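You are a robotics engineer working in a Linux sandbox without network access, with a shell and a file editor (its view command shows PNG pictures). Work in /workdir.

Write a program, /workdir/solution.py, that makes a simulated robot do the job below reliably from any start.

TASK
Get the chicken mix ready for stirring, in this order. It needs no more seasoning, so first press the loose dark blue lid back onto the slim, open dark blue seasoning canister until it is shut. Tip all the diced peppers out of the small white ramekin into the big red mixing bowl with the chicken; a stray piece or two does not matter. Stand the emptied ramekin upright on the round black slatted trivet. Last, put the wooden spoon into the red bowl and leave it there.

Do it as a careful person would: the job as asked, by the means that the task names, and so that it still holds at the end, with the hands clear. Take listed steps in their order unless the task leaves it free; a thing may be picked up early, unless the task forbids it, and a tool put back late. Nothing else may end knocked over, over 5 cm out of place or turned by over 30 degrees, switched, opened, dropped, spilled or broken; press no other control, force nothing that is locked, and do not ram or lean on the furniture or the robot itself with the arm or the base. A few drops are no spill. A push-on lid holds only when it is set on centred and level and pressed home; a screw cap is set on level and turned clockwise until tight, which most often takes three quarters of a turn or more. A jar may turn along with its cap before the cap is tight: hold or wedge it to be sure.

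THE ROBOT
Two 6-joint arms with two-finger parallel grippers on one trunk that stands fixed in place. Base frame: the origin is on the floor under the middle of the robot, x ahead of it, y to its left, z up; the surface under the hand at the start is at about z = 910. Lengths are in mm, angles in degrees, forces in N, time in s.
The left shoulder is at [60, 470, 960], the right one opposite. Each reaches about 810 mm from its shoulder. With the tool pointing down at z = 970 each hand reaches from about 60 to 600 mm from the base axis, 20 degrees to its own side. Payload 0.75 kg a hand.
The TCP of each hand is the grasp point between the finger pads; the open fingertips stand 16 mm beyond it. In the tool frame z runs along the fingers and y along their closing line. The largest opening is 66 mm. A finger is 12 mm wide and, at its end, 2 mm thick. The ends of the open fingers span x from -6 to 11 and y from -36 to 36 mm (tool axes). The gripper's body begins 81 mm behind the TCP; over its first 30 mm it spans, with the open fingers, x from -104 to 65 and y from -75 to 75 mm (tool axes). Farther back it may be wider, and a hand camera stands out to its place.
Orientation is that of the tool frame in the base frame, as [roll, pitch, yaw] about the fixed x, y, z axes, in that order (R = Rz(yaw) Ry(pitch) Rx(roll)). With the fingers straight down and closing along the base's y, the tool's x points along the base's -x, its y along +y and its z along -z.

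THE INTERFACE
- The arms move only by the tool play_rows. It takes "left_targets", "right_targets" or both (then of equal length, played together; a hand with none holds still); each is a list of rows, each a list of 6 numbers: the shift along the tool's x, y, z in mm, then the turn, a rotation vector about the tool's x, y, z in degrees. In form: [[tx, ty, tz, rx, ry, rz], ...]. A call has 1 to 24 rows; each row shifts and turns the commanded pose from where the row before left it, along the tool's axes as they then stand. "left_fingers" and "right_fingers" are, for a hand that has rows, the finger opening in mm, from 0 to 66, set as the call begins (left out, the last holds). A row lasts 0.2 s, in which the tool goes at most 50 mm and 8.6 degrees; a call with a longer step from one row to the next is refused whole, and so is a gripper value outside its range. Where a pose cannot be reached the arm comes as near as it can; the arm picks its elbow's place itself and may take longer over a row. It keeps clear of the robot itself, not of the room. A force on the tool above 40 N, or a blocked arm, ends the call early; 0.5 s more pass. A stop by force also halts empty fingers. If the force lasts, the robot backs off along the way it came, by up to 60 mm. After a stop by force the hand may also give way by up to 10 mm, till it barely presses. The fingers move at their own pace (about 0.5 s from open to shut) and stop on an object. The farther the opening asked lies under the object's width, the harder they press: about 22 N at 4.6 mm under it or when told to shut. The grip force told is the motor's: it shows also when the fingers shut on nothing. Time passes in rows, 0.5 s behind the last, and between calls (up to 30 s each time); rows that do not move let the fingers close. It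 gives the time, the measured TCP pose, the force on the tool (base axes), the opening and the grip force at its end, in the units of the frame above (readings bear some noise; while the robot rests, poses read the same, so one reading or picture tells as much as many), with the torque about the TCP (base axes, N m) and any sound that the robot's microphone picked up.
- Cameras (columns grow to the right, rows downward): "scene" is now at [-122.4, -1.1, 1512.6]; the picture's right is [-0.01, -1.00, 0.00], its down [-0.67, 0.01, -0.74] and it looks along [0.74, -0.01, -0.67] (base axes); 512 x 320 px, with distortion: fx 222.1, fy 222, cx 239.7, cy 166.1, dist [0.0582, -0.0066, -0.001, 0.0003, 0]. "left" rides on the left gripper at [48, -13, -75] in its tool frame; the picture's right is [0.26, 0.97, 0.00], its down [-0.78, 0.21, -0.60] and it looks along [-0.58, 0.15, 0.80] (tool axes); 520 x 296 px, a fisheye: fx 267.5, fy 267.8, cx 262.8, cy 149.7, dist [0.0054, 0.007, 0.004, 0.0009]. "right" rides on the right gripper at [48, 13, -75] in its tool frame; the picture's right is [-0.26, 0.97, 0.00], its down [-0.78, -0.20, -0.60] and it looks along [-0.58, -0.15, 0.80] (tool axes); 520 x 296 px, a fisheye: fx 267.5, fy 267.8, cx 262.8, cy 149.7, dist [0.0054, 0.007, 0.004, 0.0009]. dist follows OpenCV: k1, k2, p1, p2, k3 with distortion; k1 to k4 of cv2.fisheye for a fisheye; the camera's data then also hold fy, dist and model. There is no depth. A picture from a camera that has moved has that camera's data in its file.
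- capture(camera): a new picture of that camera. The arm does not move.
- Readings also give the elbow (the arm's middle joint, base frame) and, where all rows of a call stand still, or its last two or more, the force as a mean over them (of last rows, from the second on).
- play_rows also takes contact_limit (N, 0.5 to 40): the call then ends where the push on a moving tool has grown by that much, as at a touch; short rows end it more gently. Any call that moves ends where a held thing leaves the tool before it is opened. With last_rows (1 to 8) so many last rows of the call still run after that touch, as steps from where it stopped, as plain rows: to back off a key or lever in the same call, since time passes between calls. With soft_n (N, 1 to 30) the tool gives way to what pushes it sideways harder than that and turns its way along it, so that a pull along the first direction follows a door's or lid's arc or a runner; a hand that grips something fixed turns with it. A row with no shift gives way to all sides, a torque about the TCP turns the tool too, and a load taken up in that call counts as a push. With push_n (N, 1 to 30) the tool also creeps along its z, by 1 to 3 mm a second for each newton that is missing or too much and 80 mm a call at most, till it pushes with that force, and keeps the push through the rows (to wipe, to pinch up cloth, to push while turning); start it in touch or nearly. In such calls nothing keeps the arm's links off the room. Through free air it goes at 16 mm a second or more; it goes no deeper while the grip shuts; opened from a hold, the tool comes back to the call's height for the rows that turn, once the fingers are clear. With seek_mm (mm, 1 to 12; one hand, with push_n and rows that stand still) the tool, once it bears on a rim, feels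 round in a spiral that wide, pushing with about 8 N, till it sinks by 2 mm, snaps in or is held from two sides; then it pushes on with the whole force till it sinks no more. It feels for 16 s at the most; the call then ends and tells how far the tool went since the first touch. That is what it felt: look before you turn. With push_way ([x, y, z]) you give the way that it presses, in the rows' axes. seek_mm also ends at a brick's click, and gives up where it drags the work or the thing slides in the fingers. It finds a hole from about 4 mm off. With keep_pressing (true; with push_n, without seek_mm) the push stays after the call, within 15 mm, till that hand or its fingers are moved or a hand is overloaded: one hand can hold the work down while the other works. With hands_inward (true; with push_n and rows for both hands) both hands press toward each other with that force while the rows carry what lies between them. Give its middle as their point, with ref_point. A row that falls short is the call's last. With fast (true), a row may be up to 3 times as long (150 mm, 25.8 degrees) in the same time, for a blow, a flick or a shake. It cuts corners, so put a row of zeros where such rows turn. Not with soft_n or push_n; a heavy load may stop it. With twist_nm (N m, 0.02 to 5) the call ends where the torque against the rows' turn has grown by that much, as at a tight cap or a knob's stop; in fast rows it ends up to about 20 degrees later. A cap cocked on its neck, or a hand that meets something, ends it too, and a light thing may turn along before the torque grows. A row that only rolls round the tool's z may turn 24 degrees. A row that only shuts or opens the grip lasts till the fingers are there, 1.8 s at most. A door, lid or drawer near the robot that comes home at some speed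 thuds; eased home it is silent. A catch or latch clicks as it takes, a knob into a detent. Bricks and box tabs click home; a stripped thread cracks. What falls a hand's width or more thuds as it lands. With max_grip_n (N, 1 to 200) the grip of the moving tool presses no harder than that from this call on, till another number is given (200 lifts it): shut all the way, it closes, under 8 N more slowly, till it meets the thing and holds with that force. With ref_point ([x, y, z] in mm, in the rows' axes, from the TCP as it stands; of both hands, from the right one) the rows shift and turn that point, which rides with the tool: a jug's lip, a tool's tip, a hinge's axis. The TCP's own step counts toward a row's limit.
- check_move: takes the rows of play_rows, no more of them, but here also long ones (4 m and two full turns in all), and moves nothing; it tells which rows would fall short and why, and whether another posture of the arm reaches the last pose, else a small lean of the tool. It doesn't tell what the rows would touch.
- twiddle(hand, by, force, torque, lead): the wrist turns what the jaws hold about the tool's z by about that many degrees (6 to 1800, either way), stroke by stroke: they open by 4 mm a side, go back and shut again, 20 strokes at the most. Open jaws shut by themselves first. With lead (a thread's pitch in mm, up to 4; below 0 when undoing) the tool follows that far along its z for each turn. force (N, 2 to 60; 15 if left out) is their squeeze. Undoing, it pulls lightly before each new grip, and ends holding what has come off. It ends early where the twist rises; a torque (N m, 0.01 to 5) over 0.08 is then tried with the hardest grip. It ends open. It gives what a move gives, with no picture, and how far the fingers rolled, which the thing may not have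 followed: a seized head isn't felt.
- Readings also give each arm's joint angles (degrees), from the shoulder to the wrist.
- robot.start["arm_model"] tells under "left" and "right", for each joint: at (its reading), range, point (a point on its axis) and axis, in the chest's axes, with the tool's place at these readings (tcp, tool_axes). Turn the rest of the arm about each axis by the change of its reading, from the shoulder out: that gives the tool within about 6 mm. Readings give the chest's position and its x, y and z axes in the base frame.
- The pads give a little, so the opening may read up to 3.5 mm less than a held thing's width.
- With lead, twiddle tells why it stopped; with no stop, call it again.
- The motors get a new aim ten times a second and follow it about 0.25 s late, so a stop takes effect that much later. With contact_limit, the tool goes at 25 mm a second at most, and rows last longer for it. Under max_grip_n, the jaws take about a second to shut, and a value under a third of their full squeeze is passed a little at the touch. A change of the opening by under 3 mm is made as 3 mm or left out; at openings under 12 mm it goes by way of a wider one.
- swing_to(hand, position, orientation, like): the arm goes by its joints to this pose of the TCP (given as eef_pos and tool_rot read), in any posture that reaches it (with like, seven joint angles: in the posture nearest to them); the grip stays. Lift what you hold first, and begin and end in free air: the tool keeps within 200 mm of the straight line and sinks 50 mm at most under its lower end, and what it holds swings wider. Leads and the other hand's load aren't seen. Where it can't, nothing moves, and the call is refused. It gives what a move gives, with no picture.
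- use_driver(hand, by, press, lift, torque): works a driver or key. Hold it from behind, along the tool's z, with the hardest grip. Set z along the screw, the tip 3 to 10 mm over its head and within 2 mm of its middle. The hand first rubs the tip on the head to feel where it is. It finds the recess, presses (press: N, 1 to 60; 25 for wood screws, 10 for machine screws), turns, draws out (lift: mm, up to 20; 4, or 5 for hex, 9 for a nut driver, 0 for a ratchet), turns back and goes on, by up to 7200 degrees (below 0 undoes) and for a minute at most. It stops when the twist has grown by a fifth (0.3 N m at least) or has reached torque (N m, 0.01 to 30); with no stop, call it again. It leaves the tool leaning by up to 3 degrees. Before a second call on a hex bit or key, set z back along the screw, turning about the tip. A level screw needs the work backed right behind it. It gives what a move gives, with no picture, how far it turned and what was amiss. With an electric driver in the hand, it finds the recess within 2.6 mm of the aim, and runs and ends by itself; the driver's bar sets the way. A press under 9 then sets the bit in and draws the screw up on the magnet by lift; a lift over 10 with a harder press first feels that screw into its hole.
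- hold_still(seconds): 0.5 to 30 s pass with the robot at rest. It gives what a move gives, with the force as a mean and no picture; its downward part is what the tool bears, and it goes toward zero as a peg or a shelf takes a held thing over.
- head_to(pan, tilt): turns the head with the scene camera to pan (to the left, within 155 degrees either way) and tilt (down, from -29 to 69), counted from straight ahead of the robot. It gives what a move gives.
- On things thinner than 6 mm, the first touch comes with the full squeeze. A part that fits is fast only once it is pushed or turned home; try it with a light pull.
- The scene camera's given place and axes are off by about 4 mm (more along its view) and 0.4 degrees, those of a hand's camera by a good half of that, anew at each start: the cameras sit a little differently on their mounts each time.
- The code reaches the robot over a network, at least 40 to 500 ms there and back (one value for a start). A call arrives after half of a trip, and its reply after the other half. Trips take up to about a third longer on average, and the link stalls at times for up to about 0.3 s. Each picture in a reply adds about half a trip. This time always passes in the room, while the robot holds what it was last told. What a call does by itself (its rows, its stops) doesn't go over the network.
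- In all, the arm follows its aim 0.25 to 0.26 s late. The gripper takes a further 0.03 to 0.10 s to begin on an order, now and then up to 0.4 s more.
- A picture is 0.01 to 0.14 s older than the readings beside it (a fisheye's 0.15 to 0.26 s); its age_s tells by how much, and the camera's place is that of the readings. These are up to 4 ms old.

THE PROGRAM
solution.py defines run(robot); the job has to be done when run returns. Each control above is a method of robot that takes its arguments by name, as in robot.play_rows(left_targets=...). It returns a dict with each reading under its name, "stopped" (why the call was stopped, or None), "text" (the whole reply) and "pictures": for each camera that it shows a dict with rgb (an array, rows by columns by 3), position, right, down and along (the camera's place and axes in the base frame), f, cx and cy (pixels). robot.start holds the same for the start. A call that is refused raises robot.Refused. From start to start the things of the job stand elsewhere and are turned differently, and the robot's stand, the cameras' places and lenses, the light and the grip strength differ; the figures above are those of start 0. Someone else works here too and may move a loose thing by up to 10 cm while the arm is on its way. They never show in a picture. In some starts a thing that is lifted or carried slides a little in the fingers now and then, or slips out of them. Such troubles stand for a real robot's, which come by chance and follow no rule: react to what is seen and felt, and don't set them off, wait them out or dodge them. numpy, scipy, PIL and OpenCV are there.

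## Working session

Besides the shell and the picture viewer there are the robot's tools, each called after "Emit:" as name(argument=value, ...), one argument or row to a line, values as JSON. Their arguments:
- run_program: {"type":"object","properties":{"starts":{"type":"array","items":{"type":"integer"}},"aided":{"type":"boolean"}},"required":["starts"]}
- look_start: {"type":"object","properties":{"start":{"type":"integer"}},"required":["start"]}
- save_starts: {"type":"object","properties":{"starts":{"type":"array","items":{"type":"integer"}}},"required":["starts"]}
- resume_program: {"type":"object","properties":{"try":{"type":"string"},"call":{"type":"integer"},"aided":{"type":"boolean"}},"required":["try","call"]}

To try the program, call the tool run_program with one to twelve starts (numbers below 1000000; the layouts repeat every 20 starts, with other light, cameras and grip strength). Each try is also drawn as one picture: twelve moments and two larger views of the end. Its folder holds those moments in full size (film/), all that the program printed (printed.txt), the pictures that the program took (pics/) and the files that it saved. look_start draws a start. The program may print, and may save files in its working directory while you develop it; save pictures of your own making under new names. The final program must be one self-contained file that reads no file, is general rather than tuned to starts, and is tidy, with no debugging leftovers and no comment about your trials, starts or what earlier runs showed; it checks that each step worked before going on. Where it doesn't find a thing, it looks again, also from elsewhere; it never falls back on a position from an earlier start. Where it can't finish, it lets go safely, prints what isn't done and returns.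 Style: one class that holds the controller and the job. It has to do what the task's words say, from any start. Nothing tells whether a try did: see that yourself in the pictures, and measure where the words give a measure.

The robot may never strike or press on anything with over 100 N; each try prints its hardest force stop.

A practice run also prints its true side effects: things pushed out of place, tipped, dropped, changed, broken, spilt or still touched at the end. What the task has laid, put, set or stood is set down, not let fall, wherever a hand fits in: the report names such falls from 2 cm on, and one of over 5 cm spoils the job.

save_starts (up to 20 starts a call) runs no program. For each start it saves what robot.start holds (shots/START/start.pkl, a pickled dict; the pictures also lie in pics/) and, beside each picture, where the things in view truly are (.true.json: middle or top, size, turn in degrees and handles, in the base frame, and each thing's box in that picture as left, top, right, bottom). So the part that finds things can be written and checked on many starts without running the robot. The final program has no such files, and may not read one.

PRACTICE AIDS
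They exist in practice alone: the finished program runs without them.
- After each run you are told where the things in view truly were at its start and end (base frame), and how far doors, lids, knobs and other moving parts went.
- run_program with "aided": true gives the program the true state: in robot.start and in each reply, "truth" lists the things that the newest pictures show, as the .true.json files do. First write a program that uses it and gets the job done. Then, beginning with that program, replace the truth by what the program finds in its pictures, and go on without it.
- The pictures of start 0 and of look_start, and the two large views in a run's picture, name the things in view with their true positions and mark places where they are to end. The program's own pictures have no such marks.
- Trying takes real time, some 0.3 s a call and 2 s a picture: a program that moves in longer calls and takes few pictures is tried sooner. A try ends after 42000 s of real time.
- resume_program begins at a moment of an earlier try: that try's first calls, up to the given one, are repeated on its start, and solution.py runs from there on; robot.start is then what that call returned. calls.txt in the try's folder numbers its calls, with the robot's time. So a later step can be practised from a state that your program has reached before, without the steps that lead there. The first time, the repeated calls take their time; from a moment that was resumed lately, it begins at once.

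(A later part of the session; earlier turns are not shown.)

```bash
cd /workdir/dev; cat p1_arm.py
```

```text
class Cook:
    """Moves the arms, finds the things and does the job. A step that goes wrong raises RuntimeError."""

    def __init__(self, robot):
        self.robot = robot
        self.now = dict(robot.start)
        self.at, self.axes, self.surveyed, self.edge = {}, {}, {}, 0.0
        self.snapped = False
        self.arm = {hand: self.read_arm(hand) for hand in ("left", "right")}

    # ---------------------------------------------------------------- the arms

    def read_arm(self, hand):
        """An arm's geometry and state. 'aim' is its commanded pose; 'offsets' are how far its joints are from their readings."""
        model = self.robot.start["arm_model"][hand]
        chest = np.array(self.now["chest position"])
        used = [j for j, (low, high) in enumerate(model["range"]) if high > low]
        points = np.array(model["point"])[used] + chest
        return SimpleNamespace(
            used=used, at=np.array(model["at"])[used], limits=np.array(model["range"])[used],
            points=points, axes=unit(np.array(model["axis"])[used]), shoulder=points[1],
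            tcp=np.array(model["tcp"]) + chest, tool=Rotation.from_matrix(np.array(model["tool_axes"]).T).as_matrix(),
            home=self.reading(hand), aim=self.reading(hand), offsets=np.zeros(6), sightings=[], load=None,
            camera=self.find_camera(hand, self.robot.start["pictures"][hand]))

    def reading(self, hand):
        rot = Rotation.from_euler("xyz", self.now[hand + "_tool_rot"], degrees=True).as_matrix()
        return np.array(self.now[hand + "_eef_pos"], float), rot

    def joints(self, hand):
        """The true joint angles, worked out from the tool's reading, which is finer than their own."""
        arm = self.arm[hand]
        return self.inverse(hand, *self.reading(hand), np.array(self.now[hand + "_joint angles"])[arm.used]) + arm.offsets

    def pose(self, hand):
        return self.forward(hand, self.joints(hand))[:2]

    def command(self, hand, q):
        """The pose that the robot reads, and is told, when its joints truly are at q."""
        return self.forward(hand, q - self.arm[hand].offsets)[:2]

    def calibrate(self, hand, point, normal, place, doubts):
        """Fits the joints' offsets anew, adding that a point and a normal, seen in tool axes, are at 'place' and upright."""
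        arm = self.arm[hand]
        arm.sightings.append((self.joints(hand) - arm.offsets, point, normal, place, np.array(doubts)))
        for _ in range(4):
            rows, misses = [np.diag(1 / OFFSET_SPREAD)], [-arm.offsets / OFFSET_SPREAD]
            for q, point, normal, place, doubts in arm.sightings:
                pos, rot, jacobian = self.forward(hand, q + arm.offsets)
                slopes = np.vstack([jacobian[:3] + np.radians(np.cross(jacobian[3:].T, rot @ point)).T,
                                    np.cross(jacobian[3:].T, rot @ normal).T[:2]])
                miss = np.r_[place - pos - rot @ point, -np.degrees(rot @ normal)[:2]]
                trust = 1 / np.hypot(doubts, 0.4 * miss)
                rows.append(slopes * trust[:, None])
                misses.append(miss * trust)
            arm.offsets = arm.offsets + np.linalg.lstsq(np.vstack(rows), np.concatenate(misses), rcond=None)[0]

    def forward(self, hand, q):
        """The tool's place, axes and Jacobian at these joint angles."""
        arm = self.arm[hand]
        steps = Rotation.from_rotvec(arm.axes * (q - arm.at)[:, None], degrees=True).as_matrix()
        rot, shift, axes, points = np.eye(3), np.zeros(3), [], []
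        for step, axis, point in zip(steps, arm.axes, arm.points):
            axes.append(rot @ axis)
            points.append(rot @ point + shift)
            shift = shift + rot @ (point - step @ point)
            rot = rot @ step
        pos, axes = rot @ arm.tcp + shift, np.array(axes)
        return pos, rot @ arm.tool, np.vstack([np.radians(np.cross(axes, pos - points)).T, axes.T])

    def inverse(self, hand, pos, rot, q):
        """The joint angles for a pose that are reached by going on from q."""
        for _ in range(40):
            p, r, jacobian = self.forward(hand, q)
            miss = np.r_[pos - p, turn_between(r, rot)]
            step = np.linalg.solve(jacobian.T @ jacobian + 1e-4 * np.eye(6), jacobian.T @ miss)
            q = q + step * min(1.0, 15.0 / (np.abs(step).max() + 1e-9))
            if np.abs(step).max() < 2e-3:
                break
        return q

    def postures(self, hand, pos, rot):
        """The joint angles for a pose, with the wrist bent one way and the other."""
        q = self.inverse(hand, pos, rot, np.array([heading_of(self.wrist(hand, pos, rot)), 0, 110, 0, 45, 0.0]))
        both = [q, q * (1, 1, 1, 1, -1, 1) + (0, 0, 0, 180, 0, 180)]
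        return sorted(((q + 180) % 360 - 180 for q in both), key=lambda q: -q[4])

    def wrist(self, hand, pos, rot):
        return pos - TOOL_LENGTH * rot[:, 2] - self.arm[hand].shoulder

    def bearing(self, hand, pos):
        return heading_of(pos - self.arm[hand].shoulder)

    def clearance(self, pos, rot):
        """The least gap between the hand and the worktop or the things on it; fingers that are at work don't count."""
        points = pos + np.vstack([BODY, FINGERS]) @ rot.T
        least = (points[:, 2] - np.where(points[:, 0] > self.edge - 20, WORKTOP, STAND))[:len(BODY)].min()
        held = [arm.load.name for arm in self.arm.values() if arm.load]
        for name in {"canister", "ramekin", "bowl", "trivet"}.intersection(self.at).difference(held):
            radius, height = SIZE[name]
            outside, over = np.hypot(*(points - self.at[name]).T[:2]) - radius, points[:, 2] - WORKTOP - height
            gaps = np.maximum(outside, over)
            if name == "bowl":
                gaps = np.maximum(gaps, np.minimum(-outside - 20, over + 30))
            at_work = held or np.hypot(*(pos - self.at[name])[:2]) < radius + 10
            least = min(least, gaps[:len(BODY) if at_work else None].min())
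        return least

    def ways(self, hand, options, start=None):
        """Of the options (cost, choice, poses), those whose poses the arm can take in turn, the best first.

        Yields the choice and the joint angles at its first pose; with 'start' these follow on from those."""
        ranked = []
        for cost, choice, poses in options:
            spans = [np.linalg.norm(self.wrist(hand, *pose)) for pose in poses]
            if 170 < min(spans) and max(spans) < REACH + 20:
                gap = min(self.clearance(*pose) for pose in poses)
                strain = max(max(spans) - REACH + 10, 0) + max(220 - min(spans), 0) + 2 * max(20 - gap, 0)
                ranked += [(cost + strain, choice, poses)] * int(gap > 3)
        for _, choice, poses in sorted(ranked, key=lambda option: option[0]):
            approach = [self.above(hand, *poses[0])] if start is None else []
            for q in self.postures(hand, *poses[0]) if start is None else [start]:
                if self.can_follow(hand, q, approach + poses):
                    yield choice, q

    def can_follow(self, hand, q, poses):
        """Whether the joints get through the poses from q, within their limits and with the wrist never straight."""
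        low, high = (self.arm[hand].limits + (6, -6)).T
        bent = np.sign(q[4])
        for pose in between([self.forward(hand, q)[:2], *poses], 150.0, 25.0):
            q = self.inverse(hand, *pose, q)
            if not ((low < q).all() and (q < high).all() and q[4] * bent > 15):
                return False
        return True

    def choose(self, hand, options, start=None):
        for way in self.ways(hand, options, start):
            return way
        raise RuntimeError("the %s hand has no way to get there" % hand)

    # ---------------------------------------------------------------- moves

    def call(self, name, **args):
        try:
            reply = getattr(self.robot, name)(**args)
        except self.robot.Refused as refusal:
            raise RuntimeError("%s was refused: %s" % (name, refusal)) from refusal
        self.now.update(reply)
        self.snapped = self.snapped or "snap" in reply["text"]
        return reply

    def play(self, hand, aims, fingers=None, rest=0, **options):
        """Leads the commanded pose through the aims."""
        arm = self.arm[hand]
        path = [arm.aim, *between([arm.aim, *aims], 48.0, 8.4)]
        rows = [np.r_[rot.T @ (to_pos - pos), rot.T @ turn_between(rot, to_rot)].tolist()
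                for (pos, rot), (to_pos, to_rot) in zip(path, path[1:])] + [[0.0] * 6] * rest
        if fingers is not None:
            options[hand + "_fingers"] = float(fingers)
        for first in range(0, len(rows), 24):
            stopped = self.call("play_rows", **{hand + "_targets": rows[first:first + 24]}, **options)["stopped"]
            if stopped:
                arm.aim = self.reading(hand)
                raise RuntimeError(stopped)
        arm.aim = path[-1]

    def lag(self, hand, q):
        """How far each joint sags, and how far its command must lead it before it moves."""
        _, rot, jacobian = self.forward(hand, q)
        lever = (np.degrees(jacobian[2]) - 120 * np.cross(jacobian[3:].T, rot[:, 2])[:, 2]) / 100
        return SAG * lever, FRICTION + LOADED_FRICTION * np.abs(lever)

    def move(self, hand, *poses, step=30.0, swing=6.0, **options):
        """Takes the tool through the poses in straight lines, with commands that make up for the joints' lag."""
        q, aims = self.joints(hand), []
        for pos, rot in between([self.pose(hand), *poses], step, swing):
            before, q = q, self.inverse(hand, pos, rot, q)
            sag, friction = self.lag(hand, q)
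            aims.append(self.command(hand, q + sag + friction * np.clip((q - before) / 0.03, -1, 1)))
        self.play(hand, aims, **options)

    def settle(self, hand, pos, rot, within=0.8, tries=3, **options):
        """Moves to a pose, then nudges the joints that are still off until the tool is that near."""
        self.move(hand, (pos, rot), **options)
        arm, goal = self.arm[hand], self.inverse(hand, pos, rot, self.joints(hand))
        sag, friction = self.lag(hand, goal)
        lever = np.linalg.norm(self.forward(hand, goal)[2][:3], axis=0) + 0.8
        last = np.full(6, np.inf)
        for _ in range(tries):
            p, r = self.pose(hand)
            if np.linalg.norm(p - pos) < within and np.linalg.norm(turn_between(r, rot)) < 0.7:
                break
            q = self.joints(hand)
            lead = self.inverse(hand, *arm.aim, goal) + arm.offsets - q - sag
            way = np.sign(goal - q)
            stuck = (np.abs(q - last) < 0.03) & (lead * way > 0)
            push = np.minimum(np.maximum(lead * way, 0.7 * friction) + 0.05 * stuck, friction + 0.6)
            lagging = np.abs(goal - q) * lever > 0.45 * within
            last = q
            self.play(hand, [self.command(hand, goal + sag + np.where(lagging, way * push, 0.5 * lead))])

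    def press(self, hand, pos, rot, *forces):
        """With the tool touching at this pose, bends the joints so that it pushes straight down with each force in turn."""
        q = self.inverse(hand, pos, rot, self.joints(hand))
        sag, friction = self.lag(hand, q)
        bend = -np.degrees(self.forward(hand, q)[2][2]) / 1000 / STIFFNESS
        self.play(hand, [self.command(hand, q + sag + force * bend + friction * np.clip(50 * bend, -1, 1)) for force in forces])

    def lower(self, hand, pos, rot, doubt=8.0):
        """Goes down to about this pose until the hand, or what it holds, is borne; then takes the push off."""
        self.move(hand, (pos + (doubt + 4) * Z, rot), step=12)
        self.move(hand, (pos + doubt * Z, rot), step=2)
        pos, free = self.pose(hand)
        for down in np.arange(3.0, 2 * doubt + 6, 3.0):
            self.move(hand, (pos - down * Z, free), step=2)
            if self.pose(hand)[0][2] > pos[2] - down + 3.5:
                break
        self.move(hand, self.pose(hand))

    def grip(self, hand, opening):
        self.play(hand, [], fingers=opening, rest=4)

    def above(self, hand, pos, rot, height=CLEAR_HEIGHT):
        """The pose raised to a height, and drawn in towards the shoulder if the arm is too short for that."""
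        pos = np.array([pos[0], pos[1], max(pos[2], height)])
        wrist = self.wrist(hand, pos, rot)
        too_far = np.hypot(*wrist[:2]) - np.sqrt((REACH + 10) ** 2 - wrist[2] ** 2)
        return pos - max(too_far, 0.0) * unit(wrist * (1, 1, 0)), rot

    def rise(self, hand, height=CLEAR_HEIGHT, **options):
        pos, rot = self.pose(hand)
        self.move(hand, *(self.above(hand, pos, rot, z) for z in np.linspace(pos[2], height, 4)[1:]), **options)

    def travel(self, hand, pos, rot, q, fingers=None):
        """Takes the empty hand over everything to a pose, in the posture of the joint angles q."""
        arm = self.arm[hand]
        if self.pose(hand)[0][2] < CLEAR_HEIGHT - 15:
            self.rise(hand)
        q = self.inverse(hand, *self.above(hand, pos, rot), q)
        high, like = self.command(hand, q), np.zeros(7)
        like[arm.used] = q - arm.offsets
        angles = Rotation.from_matrix(high[1]).as_euler("xyz", degrees=True)
        stopped = self.call("swing_to", hand=hand, position=high[0].tolist(), orientation=angles.tolist(), like=like.tolist())["stopped"]
        arm.aim = self.reading(hand) if stopped else high
        if stopped:
            raise RuntimeError(stopped)
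        self.move(hand, (pos, rot), fingers=fingers)

    def park(self, hand):
        arm = self.arm[hand]
        if np.linalg.norm(self.pose(hand)[0] - arm.home[0]) > 30:
            self.travel(hand, *arm.home, arm.at, fingers=66)
```

```bash
cd /workdir/dev; cat p2_see.py
```

```text
    # ---------------------------------------------------------------- pictures

    @staticmethod
    def axes_of(picture):
        return Rotation.from_matrix(np.array([picture[k] for k in ("right", "down", "along")]).T).as_matrix()

    @staticmethod
    def view_of(picture, pos, rot):
        """The picture with the worktop's grey made white, and its camera; 'free' marks what may be used."""
        rgb = picture["rgb"].astype(np.float32)
        light = rgb.mean(2)
        grey = np.ptp(rgb, axis=2) <= np.maximum(0.3 * light, 8)
        low, high = np.percentile(light[grey], [60, 92])
        white = np.median(rgb[grey & (light >= low) & (light <= high)], axis=0) + 1e-3
        return SimpleNamespace(
            rgb=rgb / white, pos=pos, rot=rot, focus=np.array([picture["f"], picture["fy"]]),
            centre=np.array([picture["cx"], picture["cy"]]), dist=picture["dist"],
            on_hand=picture["model"] == "fisheye", free=np.ones(light.shape, np.float32), shades={})

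    def camera_pose(self, hand):
        (pos, rot), (offset, axes) = self.pose(hand), self.arm[hand].camera
        return pos + rot @ offset, rot @ axes

    def look(self, camera):
        picture = self.call("capture", camera=camera)["pictures"][camera]
        if camera == "scene":
            return self.view_of(picture, np.array(picture["position"]), self.axes_of(picture))
        view, (pos, rot) = self.view_of(picture, *self.camera_pose(camera)), self.pose(camera)
        blade = [(9, -1, 17.5), (-2.5, -1, 17.5), (9, 3.5, 17.5), (-28, 5.5, -54), (20, 23, -36), (22, 3, -36), (-15, 26, -60)]
        knuckle = [(20, 4, -32), (20, 30, -32), (30, 5, -44), (30, 30, -44), (30, 5, -60), (30, 32, -60), (-28, 5.5, -60), (-20, 40, -70)]
        for side, corners in product((-1, 1), (blade, knuckle)):
            corners = (corners + self.now[camera + "_width"] / 2 * Y) * (1, side, 1)
            self.hide(view, pos + corners @ rot.T)
        return view

    def hide(self, view, corners):
        """Leaves out the part of a view that a convex body covers."""
        points = np.concatenate([(corners[:, None] * t + corners * (1 - t)).reshape(-1, 3) for t in (0.25, 0.5)])
        hull = cv2.convexHull(self.project(view, points).round().astype(np.int32))
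        cv2.fillConvexPoly(view.free, hull, 0.0)
        cv2.polylines(view.free, [hull], True, 0.0, 4)

    @staticmethod
    def project(view, points):
        x, y, z = np.moveaxis((points - view.pos) @ view.rot, -1, 0)
        if view.on_hand:
            r = np.hypot(x, y) + 1e-9
            angle = np.arctan2(r, z)
            gain = angle * np.polyval([*view.dist[::-1], 1.0], np.minimum(angle, 1.3) ** 2) / r
            x, y = x * gain, y * gain
        else:
            k1, k2, p1, p2, k3 = view.dist
            x, y = np.array([x, y]) / np.maximum(z, 1e-6)
            r2 = np.minimum(x * x + y * y, 3.0)
            gain = np.polyval([k3, k2, k1, 1.0], r2) + np.clip(2 * p1 * y + 2 * p2 * x, -0.1, 0.1)
            x, y = x * gain + p2 * r2, y * gain + p1 * r2
        return np.stack([x, y], -1) * view.focus + view.centre

    @staticmethod
    def sample(image, pixels, outside="nearest"):
        return map_coordinates(image, [pixels[..., 1], pixels[..., 0]], order=1, mode=outside)

    @staticmethod
    def shade(view, name):
        """How much each pixel is of a colour, from 0 to 1; 'darkness' and 'warmth' are for finding edges."""
        if not view.shades:
            r, g, b = np.moveaxis(cv2.GaussianBlur(view.rgb, (0, 0), 0.6), 2, 0)
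            light = (r + g + b) / 3
            view.shades = {"darkness": -light, "warmth": r + g - 2 * b}
            r, g, b = np.array([r, g, b]) / (light + 0.04)
            view.shades.update(
                red=ramp(r - g, 0.3, 0.7) * ramp(g - b, 0.3, 0.1),
                blue=ramp(b - r, 0.08, 0.22) * ramp(light, 0.95, 0.7),
                wood=ramp(r - b, 0.15, 0.36) * ramp(r - g, 0.0, 0.09) * ramp(g - b, 0.04, 0.14),
                green=ramp(g - np.maximum(r, b), 0.03, 0.2) * ramp(g - b, 0.2, 0.4),
                greenish=ramp(g - b, 0.2, 0.5),
                pepper=ramp(np.maximum(r, g) - b, 0.2, 0.5),
                pale=ramp(light, 0.6, 0.85) * ramp(np.ptp([r, g, b], axis=0), 0.2, 0.1),
                dark=ramp(light, 0.72, 0.5) * ramp(np.ptp([r, g, b], axis=0), 0.4, 0.25))
        return view.shades[name]

    def likeness(self, view, looks, places, yaws):
        """How well each of the places, turned by its yaw from the way to the camera, has the colours of a thing."""
        score = 1.0
        yaws = np.radians(heading_of((view.pos - places).T) + yaws)[:, None]
        cos, sin = np.cos(yaws), np.sin(yaws)
        for words, points in looks:
            x, y, z = points.T
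            pixels = self.project(view, places[:, None] + np.stack([cos * x - sin * y, sin * x + cos * y, z + 0 * cos], -1))
            seen = self.sample(view.free, pixels, "constant")
            shade = self.sample(self.shade(view, words.split()[-1]), pixels)
            hidden = np.maximum(0.4 * len(points) - seen.sum(1), 0.0)
            share = (shade * seen).sum(1) / (seen.sum(1) + hidden)
            if words.startswith("not"):
                share = 1 - share
            elif words.startswith("some"):
                share = np.minimum(0.2 + 3 * share + hidden / (0.4 * len(points)), 1.0)
            score = score * share
        return score

    def spot(self, view, name, near, reach):
        """The place within reach of 'near' that looks most like the thing, or None."""
        least, looks = LOOKS[name]
        steps = np.arange(-reach, reach + 1, 7.0)
        places = near + np.array([*product(steps, steps, (0,))])
        pixels = self.project(view, places + looks[0][1][0, 2] * Z)
        places = places[(np.abs(pixels - view.centre) < 1.2 * view.centre).all(1) & (places[:, 0] > 150)]
        if not len(places):
            return None
        places = places[np.argsort(-self.likeness(view, looks[:2], places, 0.0))[:200]]
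        turns = np.arange(0, 360, 3.0) if "spoon" in name else np.zeros(1)
        places, yaws = np.repeat(places, len(turns), 0), np.tile(turns, len(places))
        # A hand's camera is not quite where it is read, so for it the distance is searched as well.
        five = range(-2, 3)
        around = np.array([*product(five, five, five if view.on_hand else (0,), five if "spoon" in name else (0,))])
        for step in (3.0, 1.5, 0.75):
            best = self.likeness(view, looks, places, yaws).argmax()
            places = places[best] + step * (around[:, :3] * (1, 1, 0) + around[:, 2:3] * 0.015 * (places[best] - view.pos))
            yaws = yaws[best] + 0.4 * step * around[:, 3]
        scores = self.likeness(view, looks, places, yaws)
        top = scores >= 0.98 * scores.max()
        pos = places[top].mean(0)
        found = SimpleNamespace(pos=pos, rot=turn(Z, heading_of(view.pos - pos) + yaws[top].mean()), score=scores.max())
        return found if found.score > least * (0.6 if view.on_hand else 1.0) else None

    def fit(self, view, outline, pos, rot, spread, reaches=(10, 5, 3, 2)):
        """Shifts and turns an outline onto the edges in a view.

        outline(eye) gives (shade, points, tangents) for each edge, across which that shade falls off.
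        'spread' tells how far the pose may be off; 'reaches' are the pixels searched in each round."""
        x, spread = np.zeros(6), np.array(spread, float)

        def place(x, points):
            return self.project(view, pos + x[:3] + points @ (turn(x[3:]) @ rot).T)

        for reach in reaches:
            steps = np.arange(-reach - 1, reach + 1.01, 0.25)
            parts = []
            for shade, points, tangents in outline((turn(x[3:]) @ rot).T @ (view.pos - pos - x[:3])):
                at = place(x, points)
                out = unit(place(x, points + 0.3 * tangents) - at) @ [[0, 1], [-1, 0]]
                lines = at[:, None] + out[:, None] * steps[:, None]
                fall = -4 * gaussian_filter1d(self.sample(self.shade(view, shade), lines), 2.0, order=1, mode="nearest")
                fall *= self.sample(view.free, lines, "constant") > 0.9
                best = (fall * np.exp(-0.5 * (steps / reach) ** 2)).argmax(1)
                for _ in range(3):
                    best = np.clip(best, 1, len(steps) - 2)
                    before, peak, after = (fall[np.arange(len(best)), best + k] for k in (-1, 0, 1))
                    shift = steps[best] + 0.25 * np.clip((after - before) / (2 * (2 * peak - before - after) + 1e-9), -1, 1)
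                    best = best + (after > peak) - (before > peak)
                seen = self.sample(view.free, at, "constant") > 0.9
                strong = seen & (peak > 0.015) & (before > 0) & (after > 0)
                parts.append((points, at + out * shift[:, None], out, strong * np.minimum(peak / 0.05, 1.0), seen))
            points, edges, normals, weights, seen = (np.concatenate(part) for part in zip(*parts))
            scale = 0.2 * reach
            for _ in range(6):
                at = place(x, points)
                miss = ((edges - at) * normals).sum(1)
                slopes = np.stack([((place(x + 0.01 * d, points) - at) * normals).sum(1) / 0.01 for d in np.eye(6)], 1)
                trust = weights / (1 + (miss / scale) ** 2) ** 2 / (1.5 * scale) ** 2
                x += np.linalg.solve(slopes.T @ (slopes * trust[:, None]) + np.diag(spread ** -2),
                                     slopes.T @ (trust * miss) - x / spread ** 2)
        hits = (np.abs(miss) < 0.8) & (weights > 0)
        return SimpleNamespace(pos=pos + x[:3], rot=turn(x[3:]) @ rot, match=hits.sum() / max(seen.sum(), 0.3 * len(seen)))

    @staticmethod
    def arc(shade, radius, height, degrees):
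        return shade, circle(radius, height, degrees), circle(1.0, 0.0, degrees + 90)

    @staticmethod
    def line(shade, a, b, count, trim):
        return shade, a + np.outer(np.linspace(trim, 1 - trim, count), b - a), np.tile(unit(b - a), (count, 1))

    def outline(self, name, eye):
        """The edges that a thing shows to an eye, about the middle of its rim (of the spoon: of its head)."""
        around = np.arange(-180, 180, 3.0)
        if name == "spoon":
            side = unit(np.cross(eye, X))
            neck, end = -50 * X, -248 * X
            oval = np.array([41.0, 24.5, 1.0])
            head = around[np.abs(around) < 160]
            return [("warmth", circle(1, 6, head) * oval, unit(circle(1, 0, head + 90) * oval)),
                    self.line("warmth", neck + 5.3 * side, end + 6.4 * side, 50, 0.01),
                    self.line("warmth", end - 6.4 * side, neck - 5.3 * side, 50, 0.01)]
        if name == "ramekin":
            return [self.arc("darkness", 44.2, 0.0, around)]
        radius = SIZE[name][0]
        facing = np.degrees(np.arccos(min(radius / np.hypot(eye[0], eye[1]), 1.0)))
        near = heading_of(eye) + around[np.abs(around) < facing - 10]
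        far = heading_of(eye) + around[np.abs(around) >= facing]
        if name == "canister":
            return [self.arc("warmth", radius, -4.3, near[::2]), self.arc("warmth", radius - 0.2, 0.0, far),
                    self.arc("darkness", radius - 1.8, -0.5, around)]
        # The lid's upper edge is rounded, and a held lid is seen nearly edge on.
        _, points, tangents = self.arc("darkness", radius - 1.5, -1.5, far if eye[2] > 0 else near)
        tangents = tangents if eye[2] > 0 else -tangents
        left, right = circle(radius, 0.0, heading_of(eye) + np.array([-facing, facing]))
        sides = [self.line("darkness", right - 7 * Z, right - Z, 5, 0.2), self.line("darkness", left - Z, left - 7 * Z, 5, 0.2)]
        return [("darkness", points + 1.5 * unit(np.cross(points - eye, tangents)), tangents),
                self.arc("darkness", radius, -7.0, near)] + sides * int(facing > 50)

    def find_camera(self, hand, picture):
        """Where a hand's camera really sits on the tool, from the fingers in its picture."""
        pos, rot = self.reading(hand)
        view = self.view_of(picture, rot.T @ (picture["position"] - pos), rot.T @ self.axes_of(picture))
        finger = [(14.72, 15.56, -15), (8.18, 2.52, 16.74), (8.18, 0, 16.74), (-1.38, -0.06, 16.59), (-18.08, 4.5, -30)]
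        edges = []
        for side in (-1, 1):
            corners = (finger + self.now[hand + "_width"] / 2 * Y) * (1, side, 1)
            for a, b, count, trim in ((0, 1, 16, 0.1), (2, 3, 8, 0.2), (3, 4, 16, 0.08)):
                edges.append(self.line("darkness", *corners[[a, b][::side]], count, trim))
        tool = self.fit(view, lambda eye: edges, np.zeros(3), np.eye(3), [2.5, 2.5, 3, 0.2, 0.2, 0.2], (16, 10, 5, 3, 2))
        return tool.rot.T @ (view.pos - tool.pos), tool.rot.T @ view.rot
```

```bash
cd /workdir/dev; sed -n 1,330p p3_job.py
```

```text
    # ---------------------------------------------------------------- finding things

    def survey(self, *names):
        """Finds things with the head's camera, turning the head and clearing the hands away if need be."""
        missing = list(names)
        for head in (None, (0, 45), (-30, 50), (30, 50), (0, 62), (0, 40)):
            if head:
                for hand in self.arm:
                    if not self.arm[hand].load:
                        self.park(hand)
                self.call("head_to", pan=head[0], tilt=head[1])
            view = self.look("scene")
            for name in tuple(missing):
                found = self.spot(view, name, self.at[name] * (1, 1, 0) + WORKTOP * Z, 150) if name in self.at else None
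                found = found or self.spot(view, name, np.array([300.0, 0.0, WORKTOP]), 700)
                if found:
                    self.note(name, found)
                    self.surveyed[name] = found.pos
                    missing.remove(name)
            if not missing:
                return view
        raise RuntimeError("can't see the " + " or the ".join(missing))

    def has_moved(self, name):
        """Whether the head's camera, looking past the arm, shows a big thing away from its last place."""
        found = self.spot(self.look("scene"), name, self.at[name], 130)
        if found and np.linalg.norm(found.pos - self.at[name]) > 22:
            self.note(name, found)
            return True
        return False

    def note(self, name, found):
        self.at[name], self.axes[name] = found.pos, found.rot

    def best_fit(self, view, name, starts, spread):
        """The fit of a thing's outline that matches best, from these poses."""
        best = None
        for start, reaches in product(starts, ((10, 5, 3, 2), (20, 12, 6, 3, 2))):
            found = self.fit(view, lambda eye: self.outline(name, eye), *start, spread, reaches)
            best = found if not best or found.match > best.match else best
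            if best.match > 0.9:
                break
        return best

    def sight(self, hand, name, search=0.0, view=None):
        """Measures a thing with a hand's camera, searching that far about its last place; gives how far it was off.

        The things stand level on the worktop, so what the picture says to the contrary goes to correct the arm."""
        view = view or self.look(hand)
        rim = (10.0 if name == "spoon" else SIZE[name][1]) * Z
        starts = [(self.at[name] + rim, self.axes["spoon"] if name == "spoon" else np.eye(3))]
        seen = search and self.spot(view, name, self.at[name], search)
        if seen:
            starts += [(view.pos + far * (seen.pos + rim - view.pos), seen.rot) for far in (1.0, 1.15, 0.87)]
        elif search and name == "ramekin":  # when empty, it has no colour to be spotted by
            starts += [(starts[0][0] + (x, y, 0), np.eye(3)) for x, y in product((0, 22, -22, 44, -44), repeat=2)]
        shift, tilt = (10.0, 3.0) if search else (2.5, 1.0)
        found = self.best_fit(view, name, starts, [shift, shift, shift, tilt, tilt, 5.0 if name == "spoon" else 0.01])
        if found.match < 0.6:
            raise RuntimeError("the %s can't be made out" % name)
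        pos, rot = self.pose(hand)
        point, axes = rot.T @ (found.pos - pos), rot.T @ found.rot
        if search and name != "spoon" and name in self.surveyed:
            self.calibrate(hand, point, axes[:, 2], self.surveyed[name] + rim, (12.0, 12.0, 2.5, 1.0, 1.0))
            pos, rot = self.pose(hand)
            view.pos, view.rot = self.camera_pose(hand)
        found.pos, found.rot = pos + rot @ point - rim, rot @ axes
        off = np.linalg.norm(found.pos - self.at[name])
        self.note(name, found)
        return off

    def find(self, hand, name):
        """Sights a thing on arriving over it, looking again from higher up and either side if need be."""
        pos, rot = self.pose(hand)
        for aside in (45, -45):
            try:
                return self.sight(hand, name, 130)
            except RuntimeError:
                self.move(hand, self.above(hand, pos + aside * rot[:, 1], rot, pos[2] + 40))
        return self.sight(hand, name, 130)

    # ---------------------------------------------------------------- holding things

    def hand_for(self, name):
        return "left" if self.at[name][1] > 0 else "right"

    def take_up(self, hand, name, opening, play, rim, axes=np.eye(3)):
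        """Notes how a thing sits in the hand that has just shut on it, how it may swing there about x and y, and the opening that frees it."""
        pos, rot = self.pose(hand)
        self.surveyed.pop(name, None)
        self.arm[hand].load = SimpleNamespace(name=name, opening=opening, play=play, taken_at=(pos, rot), pos=rot.T @ (rim - pos), rot=rot.T @ axes)
        if not self.holds(hand):
            raise RuntimeError("the fingers have missed the %s" % name)

    def holds(self, hand):
        """Whether the fingers still have the thing; a grip that has gone slack is shut again first."""
        if self.now[hand + "_finger_force"] < 3.0:
            self.grip(hand, 0)
        return self.now[hand + "_width"] > 1.0 and self.now[hand + "_finger_force"] > 3.0

    def check_load(self, hand, spread=3.0):
        """Looks how the held thing sits in the fingers now."""
        load = self.arm[hand].load
        if not self.holds(hand):
            raise RuntimeError("the %s has slipped out" % load.name)
        view = self.look(hand)
        pos, rot = self.pose(hand)
        swings = sorted({(x * load.play[0], y * load.play[1], 0) for x, y in product(range(-2, 3), repeat=2)}, key=np.linalg.norm)
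        starts = [(pos + rot @ (TIP + turn(swing) @ (load.pos - TIP)), rot @ turn(swing) @ load.rot) for swing in swings]
        found = self.best_fit(view, load.name, starts, [spread] * 5 + [spread if load.name == "spoon" else 0.01])
        if found.match > 0.5:
            load.pos, load.rot = rot.T @ (found.pos - pos), rot.T @ found.rot
        elif load.name == "lid":
            raise RuntimeError("the lid hangs askew in the fingers")
        return view

    def let_go(self, hand):
        """Opens the fingers and draws them away from the thing."""
        load, self.arm[hand].load = self.arm[hand].load, None
        self.grip(hand, load.opening)
        if self.now[hand + "_finger_force"] > 2.0:
            # The gripper leaves out very small changes, so the opening is asked for again from farther in.
            self.grip(hand, self.now[hand + "_width"] - 3.5)
            self.grip(hand, load.opening)
        pos, rot = self.pose(hand)
        away = -unit(rot[:, 2] * (1, 1, 0)) if load.name == "lid" else Z
        self.move(hand, (pos + 38 * away, rot), step=7)

    def put_back(self, hand):
        """Sets what the hand still holds down where it came from; what has slipped out is expected beneath the hand."""
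        load = self.arm[hand].load
        if self.holds(hand):
            pos, rot = load.taken_at
            if np.linalg.norm((self.pose(hand)[0] - pos)[:2]) > 15:
                self.rise(hand, 1090.0, step=15)
                self.move(hand, self.above(hand, pos, rot, 1090.0), step=20)
            self.move(hand, (pos + 12 * Z, rot), step=15)
            self.move(hand, (pos + Z, rot), step=3)
        pos, rot = self.pose(hand)
        self.at[load.name] = (pos + rot @ load.pos) * (1, 1, 0) + WORKTOP * Z
        self.let_go(hand)

    # ---------------------------------------------------------------- the lid
    # The lid is wider than the jaws open, so it is slid part way over the worktop's edge and taken by its faces.

    @staticmethod
    def raking(centre, heading, lean, ahead, up):
        """The pose that has the fingertips so far beyond and above a point, to pull it against the heading."""
        rot = leaning(heading, lean)
        return centre + ahead * flat(heading) + up * Z - rot @ HEEL, rot

    @staticmethod
    def edgewise(hand, tips, heading, pitch):
        """The pose with the fingers nearly level, one above the other, and the camera on the upper side."""
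        rot = leaning(heading, 90.0 - pitch, 90.0 if hand == "right" else -90.0)
        return tips - rot @ TIP, rot

    def put_lid_on(self):
        for _ in range(8):
            self.clear_hands()
            self.survey("canister", "bowl")
            hand, inside = self.hand_for("canister"), self.lid_inside()
            inward = abs(self.arm[hand].shoulder[1] - self.at["lid"][1])
            if inside < 22 and 210 < inward < 400:
                self.take_lid(hand)
                return self.set_lid(hand)
            self.pull_lid(hand, (17 if inside < 60 and 210 < inward < 400 else 38) - inside)
        raise RuntimeError("the lid won't come to the worktop's edge")

    def lid_inside(self):
        """How far the lid's middle lies behind the worktop's front edge, the last steep rise in brightness before it."""
        view = self.survey("lid")
        lid = self.at["lid"] = self.best_fit(view, "lid", [(self.at["lid"] + 7 * Z, np.eye(3))], [3, 3] + [0.01] * 4).pos - 7 * Z
        steps, sides = np.arange(170.0 - lid[0], 25.0), np.r_[-120:-44:5, 45:121:5]
        light = -self.sample(self.shade(view, "darkness"), self.project(view, lid + steps[:, None, None] * X + sides[:, None] * Y))
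        rise = gaussian_filter1d(np.median(np.log(light + 0.02), axis=1), 2.0, order=1)
        steep = np.flatnonzero(rise > 0.02)
        if not len(steep):
            raise RuntimeError("can't see the worktop's edge")
        steep = steep[steep > steep[-1] - 12]
        inside = -steps[steep[rise[steep].argmax()]]
        self.edge = lid[0] - inside
        return inside

    def lid_room(self, a, b):
        """The least gap between the lid and the canister or the bowl's foot, on the way from a to b."""
        way = np.linspace(a, b, 15)
        return min(np.hypot(*(way - self.at[name]).T[:2]).min() - apart for name, apart in (("canister", 67), ("bowl", 110)))

    def lid_shifts(self, hand, forward):
        """The free ways for the lid, with their costs: to the edge where the hand can get at it, or round what is in the way."""
        lid, shoulder = self.at["lid"], self.arm[hand].shoulder[1]
        places = [(20 * (inward < 235), np.array([lid[0] + forward, shoulder - np.sign(shoulder) * inward, lid[2]]))
                  for inward in (*range(240, 381, 35), np.clip(abs(shoulder - lid[1]), 220, 390))]
        goal = places[0][1]
        for place in lid + circle(80, 0, np.arange(90, 271, 30)):
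            if place[0] > goal[0]:
                places.append((120 + 0.1 * np.linalg.norm(goal - place) + 2 * max(40 - self.lid_room(place, goal), 0), place))
        return [(cost + 0.05 * np.linalg.norm(place - lid), place - lid) for cost, place in places
                if self.lid_room(lid, place) > min(self.lid_room(lid, lid) - 2, 12)]

    def pull_lid(self, hand, forward):
        """Pulls the lid on with the open fingers hooked behind it or, where there is no room for that, with the shut ones on it."""
        def options(hook, offsets):
            for (cost, shift), offset, lean in product(self.lid_shifts(hand, forward), offsets, (0, 12, 24, 36)):
                lid, heading = self.at["lid"], heading_of(-shift) + offset
                poses = [self.raking(lid + part * shift, heading, lean, 32 * hook, 0) for part in np.linspace(0, 1, 8)]
                cost += 0.3 * abs(offset) + 0.1 * lean + 70 * (1 - hook)
                yield cost, (hook, shift, heading, lean), [self.raking(lid, heading, lean, -10 - lean, 60), *poses]

        def at(part, ahead, up):
            return self.raking(self.at["lid"] + part * shift, heading, lean, ahead * hook, up)

        (hook, shift, heading, lean), q = self.choose(hand, [*options(1, range(-24, 25, 12)), *options(0, range(-120, 121, 30))])
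        self.travel(hand, *self.raking(self.at["lid"], heading, lean, -10 - lean, 60), q, fingers=44)
        if self.find(hand, "lid") < 22:
            self.move(hand, at(0, 38, 25), at(0, 38, 10), fingers=44 * hook)
            self.move(hand, at(0, 38, 0), step=4)
            self.move(hand, at(0, 29, -1), at(1, 29, -1), step=4 + 0.04 * np.linalg.norm(shift))
            self.move(hand, at(1, 35, 3), at(1, 35, 25), step=10)
            self.at["lid"] = self.at["lid"] + shift

    def take_lid(self, hand):
        side = -np.sign(self.arm[hand].shoulder[1])

        def at(back, up, aside):
            return self.edgewise(hand, self.at["lid"] + turn(Z, -12 * side) @ (-back, aside * side, 3.5 + up), -12 * side, 14.0)

        _, q = self.choose(hand, [(0, None, [at(75, 35, 0), at(20, 0, 0)])])
        self.travel(hand, *at(75, 35, 0), q, fingers=66)
        view = self.look(hand)
        self.sight(hand, "lid", 80, view)
        upside_down = self.lid_shows_skirt(view)
        if self.at["lid"][0] > self.edge + 34:
            raise RuntimeError("the lid has been moved")
        self.settle(hand, *at(56, 18, 8), 1.5, 1, fingers=36)
        self.sight(hand, "lid", 30)
        self.settle(hand, *at(44, 0, 7), 1.2, 2, fingers=24)
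        self.sight(hand, "lid")
        self.settle(hand, *at(24, 0, 7), 1.0, 2, step=6)
        self.grip(hand, 0)
        pos, rot = self.pose(hand)
        tilt, tips = turn(rot[:, 0], 16.0 * side), pos + rot @ TIP
        centre = tilt @ ((self.at["lid"] - tips) * (1, 1, 0) + self.now[hand + "_width"] / 2 * Z)
        if upside_down:
            centre, tilt = centre - 7 * tilt[:, 2], tilt @ turn(X, 180)
        self.take_up(hand, "lid", 46, (8, 0), tips + centre, tilt)
        half, level = (turn(rot[:, 0], -degrees * side) @ rot for degrees in (8, 16))
        self.move(hand, (pos + 12 * Z, rot), (pos + 25 * (X + Z), half), (pos + 45 * (X + Z), level), step=10)
        self.check_load(hand)

    def lid_shows_skirt(self, view):
        """Whether the lid lies upside down: the inside of its far skirt then makes a band much darker than its middle."""
        top, axes = self.at["lid"] + 7 * Z, self.axes["lid"]
        far = heading_of((top - view.pos) @ axes) + np.arange(-50.0, 51.0, 4.0)
        band, middle = (-np.median(self.sample(self.shade(view, "darkness"), self.project(view, top + points @ axes.T)))
                        for points in (circle(33, -2.5, far), circle(14, 0, far)))
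        return band < 0.5 * middle

    def set_lid(self, hand):
        """Lays the lid on the canister's rim, short of the middle so that the lower finger stays outside the wall."""
        load, (pos, start) = self.arm[hand].load, self.pose(hand)
        upside_down = (start @ load.rot)[2, 2] < 0

        def at(back, up):
            rot = self.edgewise(hand, 0.0, heading, 5.0)[1] @ turn(Z, 180.0 * upside_down)
            rot = turn(np.degrees(np.cross(rot @ load.rot[:, 2], Z))) @ rot
            short = 35.0 + back - flat(heading) @ rot @ (load.pos - TIP)
            return self.at["canister"] + (110 + up) * Z - short * flat(heading) - rot @ load.pos, rot

        def sight_canister(search):
            view = self.check_load(hand)
            pos, rot = self.pose(hand)
            self.hide(view, pos + (load.pos + np.vstack([rings(0, 35), rings(-7, 35)]) @ load.rot.T) @ rot.T)
            return self.sight(hand, "canister", search, view)

        high, options = (pos + 10 * X) * (1, 1, 0) + (WORKTOP + 150) * Z, []
        for heading, roll in product(range(-40, 41, 10), (90, -90) if upside_down else (0,)):
            way = [(high, start), (high, start @ turn(Z, roll)), at(20, 65)]
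            options.append((0.2 * abs(heading), (heading, way), [*way, at(0, 7), at(30, 7)]))
        (heading, way), _ = self.choose(hand, options, self.joints(hand))
        self.move(hand, *way)
        if sight_canister(130) > 12:
            self.move(hand, at(20, 65))
            sight_canister(40)
        self.settle(hand, *at(0, 40 if upside_down else 32), 1.5, 1)
        sight_canister(0)
        self.settle(hand, *at(0, 7), 1.0, 2, step=5)
        self.let_go(hand)
        self.look_down_on_lid(hand)
        self.nudge_lid(hand, heading, (12, 18, 21))

    def lid_is_on(self):
        """Whether the head's camera shows the canister with the lid on it rather than open."""
        self.clear_hands()
        if "canister" not in self.at:
            return False
        place = self.at["lidded canister"] = self.at["canister"] * (1, 1, 0) + WORKTOP * Z
        if self.spot(self.look("scene"), "canister", place, 130):
            return False
        self.survey("lidded canister")
        self.at["canister"] = self.at["lidded canister"]
        return True

    def look_down_on_lid(self, hand):
        """Measures the lid on the canister from straight above, where its outline stands clear of the canister's wall."""
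        def over(heading):
            rot = leaning(heading, -22.0)
            return self.at["lid"] + 160 * Z - rot @ self.arm[hand].camera[0], rot

        self.at["lid"] = self.at["canister"] * (1, 1, 0) + (WORKTOP + 106.5) * Z
        bearing = self.bearing(hand, self.at["lid"])
        heading, q = self.choose(hand, [(0.1 * abs(turned - 225), bearing + turned, [over(bearing + turned)]) for turned in range(0, 360, 15)])
        self.travel(hand, *over(heading), q, fingers=66)
        for _ in range(2):
            view, last = self.look(hand), self.at["lid"]
            seen = self.spot(view, "lid", last, 130)
            if not seen:
                raise RuntimeError("the lid is not on the canister")
            ray = seen.pos + 7 * Z - view.pos
            top = view.pos + ray * (last[2] + 7 - view.pos[2]) / ray[2]
            top = self.best_fit(view, "lid", [(top, np.eye(3))], [3, 3, 0.3, 3, 3, 0.01]).pos
            self.at["lid"] = np.array([top[0], top[1], last[2]])
            self.at["canister"] = self.at["lid"] - 106.5 * Z
            if np.linalg.norm(self.at["lid"] - last) < 25:
                break
            self.move(hand, over(heading))

    def high_side(self, hand):
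        """The heading of the side on which the lid rides high and bares the canister's brass rim, or None if none shows."""
```

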